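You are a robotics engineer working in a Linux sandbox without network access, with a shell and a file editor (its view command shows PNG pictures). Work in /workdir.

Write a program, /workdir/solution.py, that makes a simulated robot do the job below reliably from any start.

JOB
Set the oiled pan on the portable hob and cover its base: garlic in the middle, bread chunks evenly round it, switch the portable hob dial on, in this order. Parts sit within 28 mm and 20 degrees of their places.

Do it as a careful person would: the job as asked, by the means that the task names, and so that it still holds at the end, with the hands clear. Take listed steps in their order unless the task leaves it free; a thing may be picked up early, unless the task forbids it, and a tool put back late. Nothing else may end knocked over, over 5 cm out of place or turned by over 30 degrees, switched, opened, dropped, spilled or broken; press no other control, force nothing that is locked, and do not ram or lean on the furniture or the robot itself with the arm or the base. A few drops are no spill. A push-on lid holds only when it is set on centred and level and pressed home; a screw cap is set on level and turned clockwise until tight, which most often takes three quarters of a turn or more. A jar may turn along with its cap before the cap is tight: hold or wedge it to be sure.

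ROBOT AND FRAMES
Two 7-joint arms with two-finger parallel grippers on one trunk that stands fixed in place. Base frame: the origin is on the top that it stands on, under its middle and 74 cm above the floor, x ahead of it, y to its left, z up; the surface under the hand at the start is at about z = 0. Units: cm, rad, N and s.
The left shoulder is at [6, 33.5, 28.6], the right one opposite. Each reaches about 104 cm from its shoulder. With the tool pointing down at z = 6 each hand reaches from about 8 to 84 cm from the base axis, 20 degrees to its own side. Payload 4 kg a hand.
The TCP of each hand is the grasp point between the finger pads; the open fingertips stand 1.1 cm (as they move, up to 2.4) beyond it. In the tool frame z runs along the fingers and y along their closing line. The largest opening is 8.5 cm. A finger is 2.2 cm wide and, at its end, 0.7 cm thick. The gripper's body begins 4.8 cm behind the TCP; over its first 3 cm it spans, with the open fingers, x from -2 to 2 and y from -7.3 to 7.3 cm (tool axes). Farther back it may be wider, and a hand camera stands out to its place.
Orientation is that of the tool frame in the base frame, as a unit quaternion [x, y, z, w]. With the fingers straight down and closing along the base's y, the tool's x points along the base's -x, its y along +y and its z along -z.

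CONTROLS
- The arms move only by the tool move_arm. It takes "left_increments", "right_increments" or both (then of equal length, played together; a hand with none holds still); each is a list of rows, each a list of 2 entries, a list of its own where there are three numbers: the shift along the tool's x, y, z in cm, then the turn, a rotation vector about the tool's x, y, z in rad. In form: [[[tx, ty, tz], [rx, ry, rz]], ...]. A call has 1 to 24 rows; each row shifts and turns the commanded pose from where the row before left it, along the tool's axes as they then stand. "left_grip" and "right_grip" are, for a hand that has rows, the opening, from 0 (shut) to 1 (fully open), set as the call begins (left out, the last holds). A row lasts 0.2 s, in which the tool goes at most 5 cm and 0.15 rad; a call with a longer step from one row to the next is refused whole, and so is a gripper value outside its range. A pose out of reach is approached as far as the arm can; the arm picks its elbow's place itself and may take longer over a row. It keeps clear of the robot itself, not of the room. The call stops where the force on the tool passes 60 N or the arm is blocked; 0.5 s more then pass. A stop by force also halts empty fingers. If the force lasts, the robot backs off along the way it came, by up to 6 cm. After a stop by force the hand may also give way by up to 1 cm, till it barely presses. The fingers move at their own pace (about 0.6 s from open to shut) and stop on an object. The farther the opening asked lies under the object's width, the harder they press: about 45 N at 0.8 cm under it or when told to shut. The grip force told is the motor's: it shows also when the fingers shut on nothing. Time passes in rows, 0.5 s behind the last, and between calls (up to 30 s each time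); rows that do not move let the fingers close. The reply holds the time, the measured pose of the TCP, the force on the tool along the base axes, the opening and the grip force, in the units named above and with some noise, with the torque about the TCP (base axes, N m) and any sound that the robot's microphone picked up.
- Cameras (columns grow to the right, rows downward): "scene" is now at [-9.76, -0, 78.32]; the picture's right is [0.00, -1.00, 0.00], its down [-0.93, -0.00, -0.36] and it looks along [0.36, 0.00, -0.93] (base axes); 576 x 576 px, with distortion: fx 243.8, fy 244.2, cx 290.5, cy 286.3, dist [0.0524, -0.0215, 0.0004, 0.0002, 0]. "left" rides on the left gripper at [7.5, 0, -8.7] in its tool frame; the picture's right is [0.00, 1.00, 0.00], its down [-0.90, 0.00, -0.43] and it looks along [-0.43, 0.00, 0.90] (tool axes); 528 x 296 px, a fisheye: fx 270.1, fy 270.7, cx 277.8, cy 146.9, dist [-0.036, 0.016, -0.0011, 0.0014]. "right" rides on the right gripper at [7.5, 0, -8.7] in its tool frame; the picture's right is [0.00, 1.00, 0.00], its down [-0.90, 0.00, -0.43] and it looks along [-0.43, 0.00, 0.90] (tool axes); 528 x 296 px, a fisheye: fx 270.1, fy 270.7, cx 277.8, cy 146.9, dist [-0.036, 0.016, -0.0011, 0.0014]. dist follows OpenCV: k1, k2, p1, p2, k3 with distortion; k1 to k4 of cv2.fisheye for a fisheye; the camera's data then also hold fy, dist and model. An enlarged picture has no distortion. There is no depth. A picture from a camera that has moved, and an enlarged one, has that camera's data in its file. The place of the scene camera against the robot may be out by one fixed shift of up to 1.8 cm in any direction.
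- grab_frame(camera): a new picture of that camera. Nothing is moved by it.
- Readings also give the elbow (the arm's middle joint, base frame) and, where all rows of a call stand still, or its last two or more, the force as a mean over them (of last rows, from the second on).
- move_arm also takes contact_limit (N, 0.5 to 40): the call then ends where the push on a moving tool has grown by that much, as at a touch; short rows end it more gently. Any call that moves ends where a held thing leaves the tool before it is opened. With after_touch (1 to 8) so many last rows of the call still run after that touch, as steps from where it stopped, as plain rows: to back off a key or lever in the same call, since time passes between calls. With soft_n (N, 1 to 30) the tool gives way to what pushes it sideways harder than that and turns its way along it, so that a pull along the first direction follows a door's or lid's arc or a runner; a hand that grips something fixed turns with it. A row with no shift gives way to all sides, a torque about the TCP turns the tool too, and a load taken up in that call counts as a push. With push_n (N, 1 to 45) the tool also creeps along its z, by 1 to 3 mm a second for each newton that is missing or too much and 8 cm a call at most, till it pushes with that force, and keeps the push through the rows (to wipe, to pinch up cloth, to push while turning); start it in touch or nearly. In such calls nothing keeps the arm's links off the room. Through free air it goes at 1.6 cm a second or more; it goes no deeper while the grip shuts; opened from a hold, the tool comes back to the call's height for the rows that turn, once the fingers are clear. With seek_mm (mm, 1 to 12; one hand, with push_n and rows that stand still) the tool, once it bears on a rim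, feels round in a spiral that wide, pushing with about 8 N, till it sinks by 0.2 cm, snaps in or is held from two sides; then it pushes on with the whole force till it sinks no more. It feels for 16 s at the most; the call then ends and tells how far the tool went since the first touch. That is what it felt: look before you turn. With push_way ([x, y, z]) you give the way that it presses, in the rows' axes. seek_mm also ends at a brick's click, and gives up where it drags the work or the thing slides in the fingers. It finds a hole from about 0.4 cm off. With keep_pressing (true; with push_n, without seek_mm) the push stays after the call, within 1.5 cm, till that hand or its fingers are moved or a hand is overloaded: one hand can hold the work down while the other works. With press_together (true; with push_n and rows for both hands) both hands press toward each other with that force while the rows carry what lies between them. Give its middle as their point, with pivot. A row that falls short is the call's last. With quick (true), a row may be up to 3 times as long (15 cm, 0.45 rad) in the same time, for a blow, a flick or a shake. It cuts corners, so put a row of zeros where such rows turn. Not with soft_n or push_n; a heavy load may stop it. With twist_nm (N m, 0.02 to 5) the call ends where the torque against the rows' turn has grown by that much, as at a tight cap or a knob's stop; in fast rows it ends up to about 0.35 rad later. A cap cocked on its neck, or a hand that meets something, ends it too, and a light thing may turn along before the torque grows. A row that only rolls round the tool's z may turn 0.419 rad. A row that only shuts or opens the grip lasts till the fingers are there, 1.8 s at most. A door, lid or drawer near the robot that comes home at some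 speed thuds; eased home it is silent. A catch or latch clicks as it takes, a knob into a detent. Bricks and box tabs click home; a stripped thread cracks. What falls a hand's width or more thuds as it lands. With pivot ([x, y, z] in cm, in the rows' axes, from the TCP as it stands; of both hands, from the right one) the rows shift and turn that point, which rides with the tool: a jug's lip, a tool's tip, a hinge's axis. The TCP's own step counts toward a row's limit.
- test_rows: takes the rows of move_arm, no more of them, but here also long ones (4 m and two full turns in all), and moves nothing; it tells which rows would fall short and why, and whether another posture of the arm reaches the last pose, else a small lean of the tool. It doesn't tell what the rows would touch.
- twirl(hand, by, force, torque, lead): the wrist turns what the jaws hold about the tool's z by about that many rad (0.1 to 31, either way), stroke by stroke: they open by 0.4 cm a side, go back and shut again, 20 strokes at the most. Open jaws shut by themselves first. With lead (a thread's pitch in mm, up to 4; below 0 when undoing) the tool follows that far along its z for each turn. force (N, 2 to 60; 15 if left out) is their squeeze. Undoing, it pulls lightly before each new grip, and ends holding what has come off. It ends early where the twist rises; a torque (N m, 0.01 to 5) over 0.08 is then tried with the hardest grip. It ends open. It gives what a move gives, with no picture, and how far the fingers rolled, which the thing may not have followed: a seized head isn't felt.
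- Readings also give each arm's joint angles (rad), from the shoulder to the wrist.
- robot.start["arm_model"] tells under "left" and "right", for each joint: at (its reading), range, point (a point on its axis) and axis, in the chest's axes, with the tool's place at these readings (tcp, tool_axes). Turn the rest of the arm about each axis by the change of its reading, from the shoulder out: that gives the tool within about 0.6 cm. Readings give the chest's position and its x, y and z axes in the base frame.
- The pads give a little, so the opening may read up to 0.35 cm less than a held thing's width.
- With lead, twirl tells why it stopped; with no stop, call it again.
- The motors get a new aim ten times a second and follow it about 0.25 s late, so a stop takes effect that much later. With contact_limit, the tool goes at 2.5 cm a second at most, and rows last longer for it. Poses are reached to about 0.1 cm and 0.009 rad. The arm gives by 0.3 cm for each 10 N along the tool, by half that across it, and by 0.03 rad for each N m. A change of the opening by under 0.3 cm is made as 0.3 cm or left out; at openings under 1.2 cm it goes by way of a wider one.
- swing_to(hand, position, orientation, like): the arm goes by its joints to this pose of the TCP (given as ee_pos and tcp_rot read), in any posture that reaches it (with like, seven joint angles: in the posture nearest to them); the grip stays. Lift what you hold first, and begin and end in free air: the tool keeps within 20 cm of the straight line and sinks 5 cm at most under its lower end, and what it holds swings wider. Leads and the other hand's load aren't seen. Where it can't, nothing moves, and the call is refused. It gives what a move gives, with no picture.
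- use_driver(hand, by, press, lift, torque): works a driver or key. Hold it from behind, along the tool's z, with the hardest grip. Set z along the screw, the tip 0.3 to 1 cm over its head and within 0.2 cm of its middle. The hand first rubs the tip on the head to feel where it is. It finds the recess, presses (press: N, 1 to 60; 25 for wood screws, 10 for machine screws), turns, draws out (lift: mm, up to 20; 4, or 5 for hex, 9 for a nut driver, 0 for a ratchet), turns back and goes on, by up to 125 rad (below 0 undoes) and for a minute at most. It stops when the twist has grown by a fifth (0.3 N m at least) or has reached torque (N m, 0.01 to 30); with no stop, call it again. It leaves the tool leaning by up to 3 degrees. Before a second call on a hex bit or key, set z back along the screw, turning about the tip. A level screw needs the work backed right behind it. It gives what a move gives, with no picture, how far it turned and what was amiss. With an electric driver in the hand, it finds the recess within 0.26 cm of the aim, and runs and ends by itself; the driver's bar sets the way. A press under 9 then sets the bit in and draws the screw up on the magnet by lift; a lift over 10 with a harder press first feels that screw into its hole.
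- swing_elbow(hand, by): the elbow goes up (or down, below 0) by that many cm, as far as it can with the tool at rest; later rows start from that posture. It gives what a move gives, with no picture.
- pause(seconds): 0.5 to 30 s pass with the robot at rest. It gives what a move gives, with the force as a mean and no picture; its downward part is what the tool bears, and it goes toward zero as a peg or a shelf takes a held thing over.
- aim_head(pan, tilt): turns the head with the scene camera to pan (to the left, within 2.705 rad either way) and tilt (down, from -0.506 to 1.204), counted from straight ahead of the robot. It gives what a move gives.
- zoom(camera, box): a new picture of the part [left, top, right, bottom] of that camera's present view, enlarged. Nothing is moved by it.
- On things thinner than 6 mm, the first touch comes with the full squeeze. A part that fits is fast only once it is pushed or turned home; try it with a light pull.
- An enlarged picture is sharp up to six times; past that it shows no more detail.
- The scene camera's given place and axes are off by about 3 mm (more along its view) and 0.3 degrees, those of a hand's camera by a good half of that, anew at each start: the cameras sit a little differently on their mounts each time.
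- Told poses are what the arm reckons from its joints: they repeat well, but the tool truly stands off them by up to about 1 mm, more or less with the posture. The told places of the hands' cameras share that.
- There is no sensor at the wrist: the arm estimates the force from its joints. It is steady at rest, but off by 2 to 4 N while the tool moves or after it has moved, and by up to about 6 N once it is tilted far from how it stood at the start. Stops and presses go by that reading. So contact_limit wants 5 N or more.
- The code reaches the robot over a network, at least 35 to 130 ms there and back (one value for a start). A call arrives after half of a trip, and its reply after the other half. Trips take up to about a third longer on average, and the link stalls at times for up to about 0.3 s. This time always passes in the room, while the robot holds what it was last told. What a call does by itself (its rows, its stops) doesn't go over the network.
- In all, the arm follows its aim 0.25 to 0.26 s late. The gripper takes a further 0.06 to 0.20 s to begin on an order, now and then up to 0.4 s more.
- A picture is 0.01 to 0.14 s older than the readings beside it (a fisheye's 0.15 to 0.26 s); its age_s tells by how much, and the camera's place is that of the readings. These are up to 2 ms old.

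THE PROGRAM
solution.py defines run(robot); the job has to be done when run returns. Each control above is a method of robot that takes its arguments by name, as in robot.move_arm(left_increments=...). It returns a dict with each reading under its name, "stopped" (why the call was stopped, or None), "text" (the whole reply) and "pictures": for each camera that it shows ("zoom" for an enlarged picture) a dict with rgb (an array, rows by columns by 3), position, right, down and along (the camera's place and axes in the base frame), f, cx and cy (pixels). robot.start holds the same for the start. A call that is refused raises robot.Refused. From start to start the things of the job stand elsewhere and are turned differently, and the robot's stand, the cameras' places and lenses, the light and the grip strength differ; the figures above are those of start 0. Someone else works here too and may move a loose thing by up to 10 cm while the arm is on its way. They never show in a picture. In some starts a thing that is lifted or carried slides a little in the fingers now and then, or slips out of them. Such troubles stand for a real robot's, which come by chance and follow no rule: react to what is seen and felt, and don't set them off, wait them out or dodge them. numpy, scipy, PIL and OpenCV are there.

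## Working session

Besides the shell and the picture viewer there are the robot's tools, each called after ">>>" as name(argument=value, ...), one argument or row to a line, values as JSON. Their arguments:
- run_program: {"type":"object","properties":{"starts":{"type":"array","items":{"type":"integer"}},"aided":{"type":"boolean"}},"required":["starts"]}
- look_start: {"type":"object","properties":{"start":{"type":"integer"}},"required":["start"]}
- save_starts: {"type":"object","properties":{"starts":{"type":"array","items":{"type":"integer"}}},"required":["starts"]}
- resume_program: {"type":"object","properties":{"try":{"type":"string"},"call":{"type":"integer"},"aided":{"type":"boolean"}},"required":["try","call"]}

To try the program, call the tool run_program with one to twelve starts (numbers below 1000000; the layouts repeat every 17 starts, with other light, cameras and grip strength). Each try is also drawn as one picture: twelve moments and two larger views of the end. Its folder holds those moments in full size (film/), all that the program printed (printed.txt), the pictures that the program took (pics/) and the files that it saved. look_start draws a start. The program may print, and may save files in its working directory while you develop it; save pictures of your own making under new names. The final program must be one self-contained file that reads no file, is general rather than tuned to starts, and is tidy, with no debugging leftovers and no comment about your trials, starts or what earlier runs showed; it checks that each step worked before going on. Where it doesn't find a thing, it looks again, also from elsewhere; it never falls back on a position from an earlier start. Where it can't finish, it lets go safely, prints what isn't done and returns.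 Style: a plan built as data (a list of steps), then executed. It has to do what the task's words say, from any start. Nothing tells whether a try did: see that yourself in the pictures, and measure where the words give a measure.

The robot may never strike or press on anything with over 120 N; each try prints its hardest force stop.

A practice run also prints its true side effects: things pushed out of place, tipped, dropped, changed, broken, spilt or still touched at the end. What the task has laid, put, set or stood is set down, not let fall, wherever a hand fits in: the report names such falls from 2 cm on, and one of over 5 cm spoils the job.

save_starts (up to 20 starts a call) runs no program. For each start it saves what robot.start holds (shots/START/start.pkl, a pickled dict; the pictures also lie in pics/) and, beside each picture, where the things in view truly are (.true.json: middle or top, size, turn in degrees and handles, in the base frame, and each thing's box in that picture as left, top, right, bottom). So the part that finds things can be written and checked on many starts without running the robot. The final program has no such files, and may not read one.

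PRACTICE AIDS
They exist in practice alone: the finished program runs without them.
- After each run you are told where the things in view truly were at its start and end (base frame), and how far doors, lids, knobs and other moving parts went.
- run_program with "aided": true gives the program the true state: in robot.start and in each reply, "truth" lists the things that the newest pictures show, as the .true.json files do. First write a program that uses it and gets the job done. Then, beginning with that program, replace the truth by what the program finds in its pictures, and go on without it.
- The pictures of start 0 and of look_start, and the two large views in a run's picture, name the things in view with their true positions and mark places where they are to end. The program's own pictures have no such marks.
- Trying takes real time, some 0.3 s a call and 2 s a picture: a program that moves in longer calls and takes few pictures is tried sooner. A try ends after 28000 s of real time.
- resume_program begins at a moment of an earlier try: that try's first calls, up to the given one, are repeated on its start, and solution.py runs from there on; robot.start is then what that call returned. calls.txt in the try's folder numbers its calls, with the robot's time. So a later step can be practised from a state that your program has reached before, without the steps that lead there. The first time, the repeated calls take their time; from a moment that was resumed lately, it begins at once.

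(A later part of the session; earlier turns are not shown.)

>>> run_program(
  starts=[1012,1013,1014,1015,1016,1017,1018,1019],
  aided=false,
)

```text
start 1012: the program ran to its end; ended at 2527 s after 1562 calls; force stops 0; side effects: chunk on the floor; picture: runs/045_start1012/film.png
truly, at the start (base frame, cm): oiled pan middle [32.4, 30.7, 3.3], turned 64.0 degrees; garlic clove middle [49.2, -31.1, 0.9], turned -118.0 degrees; bread chunk middle [35.2, -27.7, 3.1], turned 90.0 degrees; bread chunk middle [21.9, -8.6, 1.5], turned -80.0 degrees; bread chunk middle [36.5, -12.6, 3.1], turned -8.0 degrees; bread chunk middle [23.0, -33.8, 1.5], turned -26.0 degrees; bread chunk middle [18.4, -22.5, 1.5], turned -40.0 degrees; bread chunk middle [27.8, -26.5, 3.1], turned 89.0 degrees; bread chunk middle [42.0, -37.1, 1.5], turned -65.0 degrees; bread chunk middle [42.8, -24.3, 3.1], turned -55.0 degrees; portable hob dial middle [23.8, 1.9, 6.3], turned to 0.0 degrees (shut 0.0, open 90.0); leaflet middle [62.4, -21.6, 13.3], turned -90.0 degrees; bread board middle [36.0, -20.2, 0.8], turned -92.0 degrees
truly, at the end (base frame, cm): oiled pan middle [35.7, 13.6, 8.5], turned -150.0 degrees; garlic clove middle [39.0, 7.8, 6.6], turned -89.0 degrees; bread chunk middle [44.7, 7.8, 7.2], turned 2.0 degrees; bread chunk middle [34.9, 12.8, 7.2], turned 137.0 degrees; bread chunk middle [39.2, 13.7, 7.2], turned 90.0 degrees; bread chunk middle [43.8, 12.1, 7.2], turned 50.0 degrees; bread chunk middle [33.5, 8.0, 7.2], turned 175.0 degrees; bread chunk middle [34.2, 3.8, 7.2], turned -128.0 degrees; bread chunk middle [71.3, -83.7, -72.8], turned 3.0 degrees; bread chunk middle [39.0, 2.4, 7.2], turned -89.0 degrees; portable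 hob dial middle [23.8, 1.9, 6.3], turned to 0.0 degrees (shut 0.0, open 90.0); bread board middle [35.9, -20.2, 0.8], turned -92.0 degrees
truly, parts that move: portable hob dial turns from 0 (shut) to 90 (open) degrees: 0 at the start, 0 to 0 on the way, 0 at the end
set the pan on the hob: the left arm ended 19.3 cm and 1.02 rad short (stopped in row 6 (left hand): the held thing left the tool; the commanded pose is now the measured one)
lay a bread chunk in place 1: the right arm ended 23.5 cm and 0.52 rad short (stopped in row 10 (right hand): the held thing left the tool; the commanded pose is now the measured one)
lay a bread chunk in place 2: the right arm ended 26.0 cm and 0.03 rad short (stopped in row 10 (right hand): the held thing left the tool; the commanded pose is now the measured one)
lay a bread chunk in place 2: the right arm ended 29.8 cm and 1.96 rad short (stopped in row 9 (right hand): the held thing left the tool; the commanded pose is now the measured one)
lay a bread chunk in place 2: the right arm ended 1.5 cm and 0.01 rad short (stopped in row 21 (right hand): the held thing left the tool; the commanded pose is now the measured one)
lay a bread chunk in place 4: the bread chunk has slipped
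lay a bread chunk in place 8: the right arm ended 6.6 cm and 0.17 rad short (stopped in row 10 (right hand): the held thing left the tool; the commanded pose is now the measured one)
lay a bread chunk in place 8: the right arm ended 10.0 cm and 2.99 rad short (stopped in row 9 (right hand): the held thing left the tool; the commanded pose is now the measured one)
lay a bread chunk in place 8: the right arm ended 7.4 cm and 1.25 rad short (stopped in row 16 (right hand): the held thing left the tool; the commanded pose is now the measured one)
lay a bread chunk in place 8: the right arm has no free way
lay a bread chunk in place 8: the right arm has no free way
lay a bread chunk in place 8: the right arm has no free way
lay a bread chunk in place 8: no bread chunk is to be seen
lay a bread chunk in place 8: no bread chunk is to be seen
lay a bread chunk in place 8: no bread chunk is to be seen
lay a bread chunk in place 8: no bread chunk is to be seen
lay a bread chunk in place 8: no bread chunk is to be seen
lay a bread chunk in place 8: no bread chunk is to be seen
lay a bread chunk in place 8: no bread chunk is to be seen
lay a bread chunk in place 8: no bread chunk is to be seen
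lay a bread chunk in place 8: no bread chunk is to be seen
lay a bread chunk in place 8: no bread chunk is to be seen
lay a bread chunk in place 8: no bread chunk is to be seen
Not done: lay a bread chunk in place 8; check the pan's base; switch the hob on; draw the hands back

start 1013: the program ran to its end; ended at 958 s after 497 calls; force stops 0; side effects: chunk broken; picture: runs/045_start1013/film.png
truly, at the start (base frame, cm): oiled pan middle [45.1, 36.1, 3.3], turned 161.0 degrees; garlic clove middle [28.1, -39.7, 2.5], turned -85.0 degrees; bread chunk middle [21.4, -42.8, 1.5], turned 12.0 degrees; bread chunk middle [32.4, -47.7, 1.5], turned -125.0 degrees; bread chunk middle [36.8, -23.0, 3.1], turned -7.0 degrees; bread chunk middle [33.7, -31.3, 3.1], turned 127.0 degrees; bread chunk middle [36.1, -38.3, 3.1], turned -5.0 degrees; bread chunk middle [46.6, -16.6, 1.5], turned 166.0 degrees; bread chunk middle [44.1, -30.6, 3.1], turned 89.0 degrees; bread chunk middle [28.6, -18.9, 3.1], turned -148.0 degrees; portable hob dial middle [23.8, -8.1, 6.3], turned to 0.0 degrees (shut 0.0, open 90.0); leaflet middle [62.4, -32.4, 13.3], turned -90.0 degrees; bread board middle [36.3, -30.6, 0.8], turned -91.0 degrees
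truly, at the end (base frame, cm): oiled pan middle [35.8, 3.9, 8.5], turned -150.0 degrees; garlic clove middle [39.3, -1.7, 6.6], turned -86.0 degrees; bread chunk middle [34.2, -1.4, 7.2], turned -179.0 degrees; bread chunk middle [39.1, -7.2, 7.2], turned -95.0 degrees; bread chunk middle [44.8, -1.7, 7.2], turned -2.0 degrees; bread chunk middle [34.9, 3.1, 7.2], turned 136.0 degrees; bread chunk middle [39.3, 3.9, 7.2], turned 89.0 degrees; bread chunk middle [43.5, -6.2, 7.0], turned -45.0 degrees; bread chunk middle [43.7, 2.6, 7.2], turned 45.0 degrees; bread chunk middle [34.4, -5.7, 7.2], turned -134.0 degrees; portable hob dial middle [23.8, -8.1, 6.3], turned to 90.0 degrees (shut 0.0, open 90.0); bread board middle [36.3, -30.7, 0.8], turned -91.0 degrees
truly, parts that move: portable hob dial turns from 0 (shut) to 90 (open) degrees: 0 at the start, 0 to 90 on the way, 90 at the end
lay a bread chunk in place 8: the bread chunk has slipped
Done: the pan is on the hob with its base covered, and the hob is on.

start 1014: the program ran to its end; ended at 1453 s after 741 calls; force stops 0; side effects: none; picture: runs/045_start1014/film.png
truly, at the start (base frame, cm): oiled pan middle [32.6, 42.5, 3.3], turned -38.0 degrees; garlic clove middle [42.8, -31.8, 2.5], turned -88.0 degrees; bread chunk middle [28.1, -37.3, 1.5], turned -49.0 degrees; bread chunk middle [19.2, -23.9, 1.5], turned 166.0 degrees; bread chunk middle [35.3, -12.5, 3.1], turned -6.0 degrees; bread chunk middle [46.3, -12.2, 3.1], turned 118.0 degrees; bread chunk middle [34.9, -27.7, 3.1], turned -4.0 degrees; bread chunk middle [27.2, -23.6, 3.1], turned 92.0 degrees; bread chunk middle [42.8, -19.9, 3.1], turned 91.0 degrees; bread chunk middle [20.4, -32.1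, 1.5], turned 158.0 degrees; portable hob dial middle [23.8, 1.9, 6.3], turned to 0.0 degrees (shut 0.0, open 90.0); leaflet middle [62.6, -17.9, 13.3], turned -90.0 degrees; bread board middle [35.0, -20.1, 0.8], turned -90.0 degrees
truly, at the end (base frame, cm): oiled pan middle [36.1, 13.8, 8.5], turned -152.0 degrees; garlic clove middle [39.2, 8.4, 6.6], turned -93.0 degrees; bread chunk middle [38.9, 2.5, 7.2], turned -93.0 degrees; bread chunk middle [44.7, 7.9, 7.2], turned 3.0 degrees; bread chunk middle [34.9, 13.1, 7.2], turned 134.0 degrees; bread chunk middle [43.1, 3.4, 7.2], turned -46.0 degrees; bread chunk middle [34.3, 4.2, 7.2], turned -135.0 degrees; bread chunk middle [39.6, 13.8, 7.2], turned 88.0 degrees; bread chunk middle [43.8, 12.5, 7.2], turned 45.0 degrees; bread chunk middle [33.6, 8.4, 7.2], turned -178.0 degrees; portable hob dial middle [23.8, 1.9, 6.3], turned to 90.0 degrees (shut 0.0, open 90.0); bread board middle [35.0, -20.1, 0.8], turned -90.0 degrees
truly, parts that move: portable hob dial turns from 0 (shut) to 90 (open) degrees: 0 at the start, 0 to 90 on the way, 90 at the end
lay a garlic clove in place 0: the garlic clove has slipped
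lay a bread chunk in place 2: the right arm ended 23.8 cm and 0.75 rad short (stopped in row 12 (right hand): the held thing left the tool; the commanded pose is now the measured one)
lay a bread chunk in place 7: a bread chunk is not where it was seen
lay a bread chunk in place 8: the bread chunk has slipped
Done: the pan is on the hob with its base covered, and the hob is on.

start 1015: the program ran to its end; ended at 1155 s after 639 calls; force stops 0; side effects: none; picture: runs/045_start1015/film.png
truly, at the start (base frame, cm): oiled pan middle [40.8, 47.9, 3.3], turned 31.0 degrees; garlic clove middle [42.7, -21.4, 2.5], turned 32.0 degrees; bread chunk middle [30.0, -30.0, 1.5], turned -147.0 degrees; bread chunk middle [44.9, -30.1, 1.5], turned 85.0 degrees; bread chunk middle [36.9, -8.0, 3.1], turned -6.0 degrees; bread chunk middle [18.6, -2.1, 1.5], turned -64.0 degrees; bread chunk middle [18.2, -16.3, 1.5], turned 172.0 degrees; bread chunk middle [48.4, -2.4, 2.5], turned 161.0 degrees; bread chunk middle [44.3, -15.5, 3.1], turned 90.0 degrees; bread chunk middle [28.6, -21.3, 3.1], turned 86.0 degrees; portable hob dial middle [23.8, 6.9, 6.3], turned to 0.0 degrees (shut 0.0, open 90.0); bread board middle [36.5, -15.6, 0.8], turned -91.0 degrees; leaflet middle [62.4, -16.6, 13.3], turned -90.0 degrees
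truly, at the end (base frame, cm): oiled pan middle [35.8, 18.7, 8.5], turned -151.0 degrees; garlic clove middle [39.1, 13.3, 6.6], turned -93.0 degrees; bread chunk middle [34.9, 18.1, 7.2], turned 135.0 degrees; bread chunk middle [43.8, 17.2, 7.2], turned 49.0 degrees; bread chunk middle [33.5, 13.5, 7.2], turned 179.0 degrees; bread chunk middle [34.3, 8.9, 7.2], turned -138.0 degrees; bread chunk middle [44.5, 12.8, 7.2], turned -2.0 degrees; bread chunk middle [43.1, 8.6, 7.2], turned -46.0 degrees; bread chunk middle [38.8, 8.2, 7.2], turned -96.0 degrees; bread chunk middle [39.3, 18.6, 7.2], turned 90.0 degrees; portable hob dial middle [23.8, 6.9, 6.3], turned to 90.0 degrees (shut 0.0, open 90.0); bread board middle [36.5, -15.6, 0.8], turned -91.0 degrees
truly, parts that move: portable hob dial turns from 0 (shut) to 90 (open) degrees: 0 at the start, 0 to 90 on the way, 90 at the end
find the hob: the dial's pointer is not to be seen
set the pan on the hob: the left arm ended 8.8 cm and 0.89 rad short (stopped in row 6 (left hand): the held thing left the tool; the commanded pose is now the measured one)
lay a bread chunk in place 5: the bread chunk has slipped
lay a bread chunk in place 8: the bread chunk has slipped
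Done: the pan is on the hob with its base covered, and the hob is on.

start 1016: the program ran to its end; ended at 1940 s after 956 calls; force stops 0; side effects: none; picture: runs/045_start1016/film.png
truly, at the start (base frame, cm): oiled pan middle [37.6, 40.6, 3.3], turned -142.0 degrees; garlic clove middle [14.2, -5.8, 0.9], turned -72.0 degrees; bread chunk middle [20.6, -15.4, 3.1], turned -178.0 degrees; bread chunk middle [23.4, -37.0, 1.5], turned -10.0 degrees; bread chunk middle [12.7, -22.8, 1.5], turned -176.0 degrees; bread chunk middle [27.4, -18.3, 3.1], turned 21.0 degrees; bread chunk middle [30.3, -25.9, 3.1], turned -8.0 degrees; bread chunk middle [42.2, -7.7, 3.1], turned -170.0 degrees; bread chunk middle [37.3, -36.6, 1.5], turned 117.0 degrees; bread chunk middle [40.4, -25.2, 3.1], turned -148.0 degrees; portable hob dial middle [18.8, 1.9, 6.3], turned to 0.0 degrees (shut 0.0, open 90.0); leaflet middle [57.0, -27.0, 13.3], turned -88.0 degrees; bread board middle [30.8, -18.2, 0.8], turned -93.0 degrees
truly, at the end (base frame, cm): oiled pan middle [30.4, 14.3, 8.5], turned -152.0 degrees; garlic clove middle [33.4, 8.8, 6.6], turned -94.0 degrees; bread chunk middle [33.0, 3.3, 7.2], turned -90.0 degrees; bread chunk middle [29.1, 13.6, 7.2], turned 132.0 degrees; bread chunk middle [38.1, 13.1, 7.2], turned 45.0 degrees; bread chunk middle [28.6, 4.9, 7.2], turned -135.0 degrees; bread chunk middle [38.9, 8.6, 7.2], turned -1.0 degrees; bread chunk middle [37.5, 4.2, 7.2], turned -45.0 degrees; bread chunk middle [33.7, 14.2, 7.2], turned 89.0 degrees; bread chunk middle [27.9, 9.2, 7.2], turned 179.0 degrees; portable hob dial middle [18.8, 1.9, 6.3], turned to 89.1 degrees (shut 0.0, open 90.0); bread board middle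 [30.8, -18.2, 0.8], turned -93.0 degrees
truly, parts that move: portable hob dial turns from 0 (shut) to 90 (open) degrees: 0 at the start, 0 to 89.2 on the way, 89.1 at the end
set the pan on the hob: the left arm ended 10.9 cm and 0.05 rad short (stopped in row 22 (left hand): the held thing left the tool; the commanded pose is now the measured one)
lay a garlic clove in place 0: a garlic clove is not where it was seen
lay a garlic clove in place 0: the right hand does not rise
lay a garlic clove in place 0: the fingers found no garlic clove
lay a garlic clove in place 0: a garlic clove is not where it was seen
lay a bread chunk in place 7: the right arm ended 19.5 cm and 1.07 rad short (stopped in row 8 (right hand): the held thing left the tool; the commanded pose is now the measured one)
lay a bread chunk in place 7: the right arm ended 6.8 cm and 0.16 rad short (stopped in row 14 (right hand): the held thing left the tool; the commanded pose is now the measured one)
lay a bread chunk in place 8: the bread chunk has slipped
Done: the pan is on the hob with its base covered, and the hob is on.

start 1017: the program ran to its end; ended at 1174 s after 628 calls; force stops 0; side effects: none; picture: runs/045_start1017/film.png
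truly, at the start (base frame, cm): oiled pan middle [38.4, 39.0, 3.3], turned -125.0 degrees; garlic clove middle [47.4, -27.6, 2.5], turned -170.0 degrees; bread chunk middle [38.3, -14.4, 3.1], turned -67.0 degrees; bread chunk middle [33.9, -29.2, 3.1], turned -23.0 degrees; bread chunk middle [17.4, -18.4, 1.5], turned -14.0 degrees; bread chunk middle [27.6, -13.8, 3.1], turned -107.0 degrees; bread chunk middle [27.6, -41.7, 1.5], turned -65.0 degrees; bread chunk middle [49.6, -13.8, 2.1], turned 131.0 degrees; bread chunk middle [44.6, -22.5, 3.1], turned 97.0 degrees; bread chunk middle [18.7, -26.3, 1.5], turned 122.0 degrees; portable hob dial middle [23.8, -3.1, 6.3], turned to 0.0 degrees (shut 0.0, open 90.0); leaflet middle [62.8, -28.0, 13.3], turned -90.0 degrees; bread board middle [36.9, -23.5, 0.8], turned -83.0 degrees
truly, at the end (base frame, cm): oiled pan middle [35.4, 9.2, 8.5], turned -147.0 degrees; garlic clove middle [39.1, 4.0, 6.6], turned -90.0 degrees; bread chunk middle [44.5, 4.7, 7.2], turned 1.0 degrees; bread chunk middle [33.3, 3.9, 7.2], turned -179.0 degrees; bread chunk middle [38.9, 9.1, 7.2], turned 93.0 degrees; bread chunk middle [34.2, -0.4, 7.2], turned -132.0 degrees; bread chunk middle [43.6, 8.4, 7.2], turned 46.0 degrees; bread chunk middle [43.6, -0.3, 7.2], turned -40.0 degrees; bread chunk middle [38.9, -1.2, 7.2], turned -89.0 degrees; bread chunk middle [34.5, 8.5, 7.2], turned 139.0 degrees; portable hob dial middle [23.8, -3.1, 6.3], turned to 90.0 degrees (shut 0.0, open 90.0); bread board middle [36.9, -23.5, 0.8], turned -83.0 degrees
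truly, parts that move: portable hob dial turns from 0 (shut) to 90 (open) degrees: 0 at the start, 0 to 90 on the way, 90 at the end
lay a bread chunk in place 4: the right arm ended 3.0 cm and 0.02 rad short (stopped in row 10 (right hand): the held thing left the tool; the commanded pose is now the measured one)
lay a bread chunk in place 8: the bread chunk has slipped
Done: the pan is on the hob with its base covered, and the hob is on.

start 1018: the program ran to its end; ended at 2213 s after 1095 calls; force stops 0; side effects: none; picture: runs/045_start1018/film.png
truly, at the start (base frame, cm): oiled pan middle [34.5, 37.1, 3.3], turned 63.0 degrees; garlic clove middle [28.8, -36.9, 0.9], turned -81.0 degrees; bread chunk middle [18.5, -17.8, 1.5], turned 72.0 degrees; bread chunk middle [18.2, -26.0, 1.5], turned 141.0 degrees; bread chunk middle [35.3, -12.5, 3.1], turned -6.0 degrees; bread chunk middle [25.8, -27.2, 3.1], turned -63.0 degrees; bread chunk middle [34.9, -27.7, 3.1], turned -4.0 degrees; bread chunk middle [47.4, -6.3, 2.0], turned 29.0 degrees; bread chunk middle [42.8, -19.9, 3.1], turned 91.0 degrees; bread chunk middle [42.5, -31.5, 3.1], turned -178.0 degrees; portable hob dial middle [23.8, 1.9, 6.3], turned to 0.0 degrees (shut 0.0, open 90.0); leaflet middle [61.1, -22.7, 13.3], turned -91.0 degrees; bread board middle [35.0, -20.1, 0.8], turned -90.0 degrees
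truly, at the end (base frame, cm): oiled pan middle [35.5, 13.6, 8.5], turned -149.0 degrees; garlic clove middle [38.8, 8.2, 6.6], turned -90.0 degrees; bread chunk middle [38.7, 2.5, 7.2], turned -94.0 degrees; bread chunk middle [43.2, 12.6, 7.2], turned 45.0 degrees; bread chunk middle [34.5, 12.8, 7.2], turned 138.0 degrees; bread chunk middle [43.2, 3.4, 7.2], turned -42.0 degrees; bread chunk middle [44.0, 8.7, 7.2], turned 14.0 degrees; bread chunk middle [34.1, 4.0, 7.2], turned -133.0 degrees; bread chunk middle [38.9, 13.8, 7.2], turned 93.0 degrees; bread chunk middle [33.1, 8.3, 7.2], turned -178.0 degrees; portable hob dial middle [23.8, 1.9, 6.3], turned to 90.0 degrees (shut 0.0, open 90.0); bread board middle [35.0, -20.2, 0.8], turned -90.0 degrees
truly, parts that move: portable hob dial turns from 0 (shut) to 90 (open) degrees: 0 at the start, 0 to 90 on the way, 90 at the end
lay a bread chunk in place 3: the fingers found no bread chunk
lay a bread chunk in place 3: the bread chunk has slipped
lay a bread chunk in place 4: the right arm ended 2.0 cm and 0.00 rad short (stopped in row 19 (right hand): the held thing left the tool; the commanded pose is now the measured one)
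lay a bread chunk in place 6: the right arm ended 3.6 cm and 0.00 rad short (stopped in row 3 (right hand): the held thing left the tool; the commanded pose is now the measured one)
lay a bread chunk in place 6: the right arm ended 18.6 cm and 0.33 rad short (stopped in row 10 (right hand): the held thing left the tool; the commanded pose is now the measured one)
lay a bread chunk in place 7: the fingers found no bread chunk
lay a bread chunk in place 7: the fingers cannot get at a bread chunk
lay a bread chunk in place 7: the fingers cannot get at a bread chunk
lay a bread chunk in place 7: the bread chunk has slipped
Done: the pan is on the hob with its base covered, and the hob is on.

start 1019: the program ran to its end; ended at 953 s after 479 calls; force stops 0; side effects: none; picture: runs/045_start1019/film.png
truly, at the start (base frame, cm): oiled pan middle [44.6, 39.9, 3.3], turned -19.0 degrees; garlic clove middle [47.1, -9.8, 2.5], turned -170.0 degrees; bread chunk middle [39.0, -37.0, 1.5], turned -43.0 degrees; bread chunk middle [28.2, -23.5, 3.1], turned 169.0 degrees; bread chunk middle [37.3, -10.8, 3.1], turned -3.0 degrees; bread chunk middle [26.7, -35.9, 1.5], turned 12.0 degrees; bread chunk middle [17.7, -17.8, 1.5], turned -66.0 degrees; bread chunk middle [17.8, -5.3, 1.5], turned 151.0 degrees; bread chunk middle [45.2, -17.8, 3.1], turned 93.0 degrees; bread chunk middle [41.1, -28.3, 3.1], turned -19.0 degrees; portable hob dial middle [23.8, 1.9, 6.3], turned to 0.0 degrees (shut 0.0, open 90.0); leaflet middle [61.9, -24.7, 13.3], turned -92.0 degrees; bread board middle [37.4, -18.3, 0.8], turned -87.0 degrees
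truly, at the end (base frame, cm): oiled pan middle [36.2, 14.1, 8.5], turned -154.0 degrees; garlic clove middle [39.1, 8.6, 6.6], turned -95.0 degrees; bread chunk middle [33.4, 9.1, 7.2], turned 176.0 degrees; bread chunk middle [39.6, 14.0, 7.2], turned 88.0 degrees; bread chunk middle [43.9, 12.7, 7.2], turned 37.0 degrees; bread chunk middle [44.7, 8.1, 7.2], turned -3.0 degrees; bread chunk middle [33.9, 4.5, 7.2], turned -139.0 degrees; bread chunk middle [42.8, 3.4, 7.2], turned -46.0 degrees; bread chunk middle [35.1, 13.3, 7.2], turned 129.0 degrees; bread chunk middle [38.5, 3.0, 7.2], turned -93.0 degrees; portable hob dial middle [23.8, 1.9, 6.3], turned to 90.0 degrees (shut 0.0, open 90.0); bread board middle [37.4, -18.3, 0.8], turned -87.0 degrees
truly, parts that move: portable hob dial turns from 0 (shut) to 90 (open) degrees: 0 at the start, 0 to 90 on the way, 90 at the end
lay a bread chunk in place 5: the fingers found no bread chunk
lay a bread chunk in place 7: the bread chunk has slipped
Done: the pan is on the hob with its base covered, and the hob is on.
```

```bash
cd /workdir && ls dev && wc -l dev/p*.py && ls runs/045_start1013 && head -5 runs/045_start1013/calls.txt
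```

```text
base.py
build.sh
c39.py
c40.py
c41.py
clove.pkl
clove2.pkl
collect.py
cover.py
data2.py
dial.py
e1.py
ed.py
ev.py
final_v1.py
g1.py
g2.py
g3.py
g4.py
g5.py
g7.py
gen.py
geo.py
gx.py
h1.py
head.py
kin.py
lib.py
lib2.py
log.py
m1.py
m2.py
m3.py
m4.py
m5.py
m6.py
m7.py
m8.py
mont.py
netB.pkl
p0_sizes.py
p1_geom.py
p2_arm.py
p3_shapes.py
p4_fit.py
p5_scene.py
p6_parts.py
p7_room.py
p8_job.py
pk.py
resume.py
resume.txt
resume_last.txt
s1.py
sheet.py
sheet0.png
sheet1.png
sim.py
solution_018.py
state1.pkl
state2.pkl
state3.pkl
t1.py
t2.py
t5.py
t5b.py
t5c.py
t6.py
t6b.py
t7.py
t8.py
t9.py
tilted.pkl
train.py
train2.py
tt.py
tumble.py
v.png
v2.png
v2.py
v3.png
why.py
x1.py
x2.py
   15 dev/p0_sizes.py
  168 dev/p1_geom.py
  244 dev/p2_arm.py
   50 dev/p3_shapes.py
  108 dev/p4_fit.py
  107 dev/p5_scene.py
  224 dev/p6_parts.py
  370 dev/p7_room.py
  469 dev/p8_job.py
   20 dev/pk.py
 1775 total
calls.txt
film
film.png
pics
printed.txt
solution.py
1 5.0 s move_arm
2 12.2 s swing_to
3 14.0 s move_arm
4 22.8 s swing_to
5 26.4 s move_arm
```

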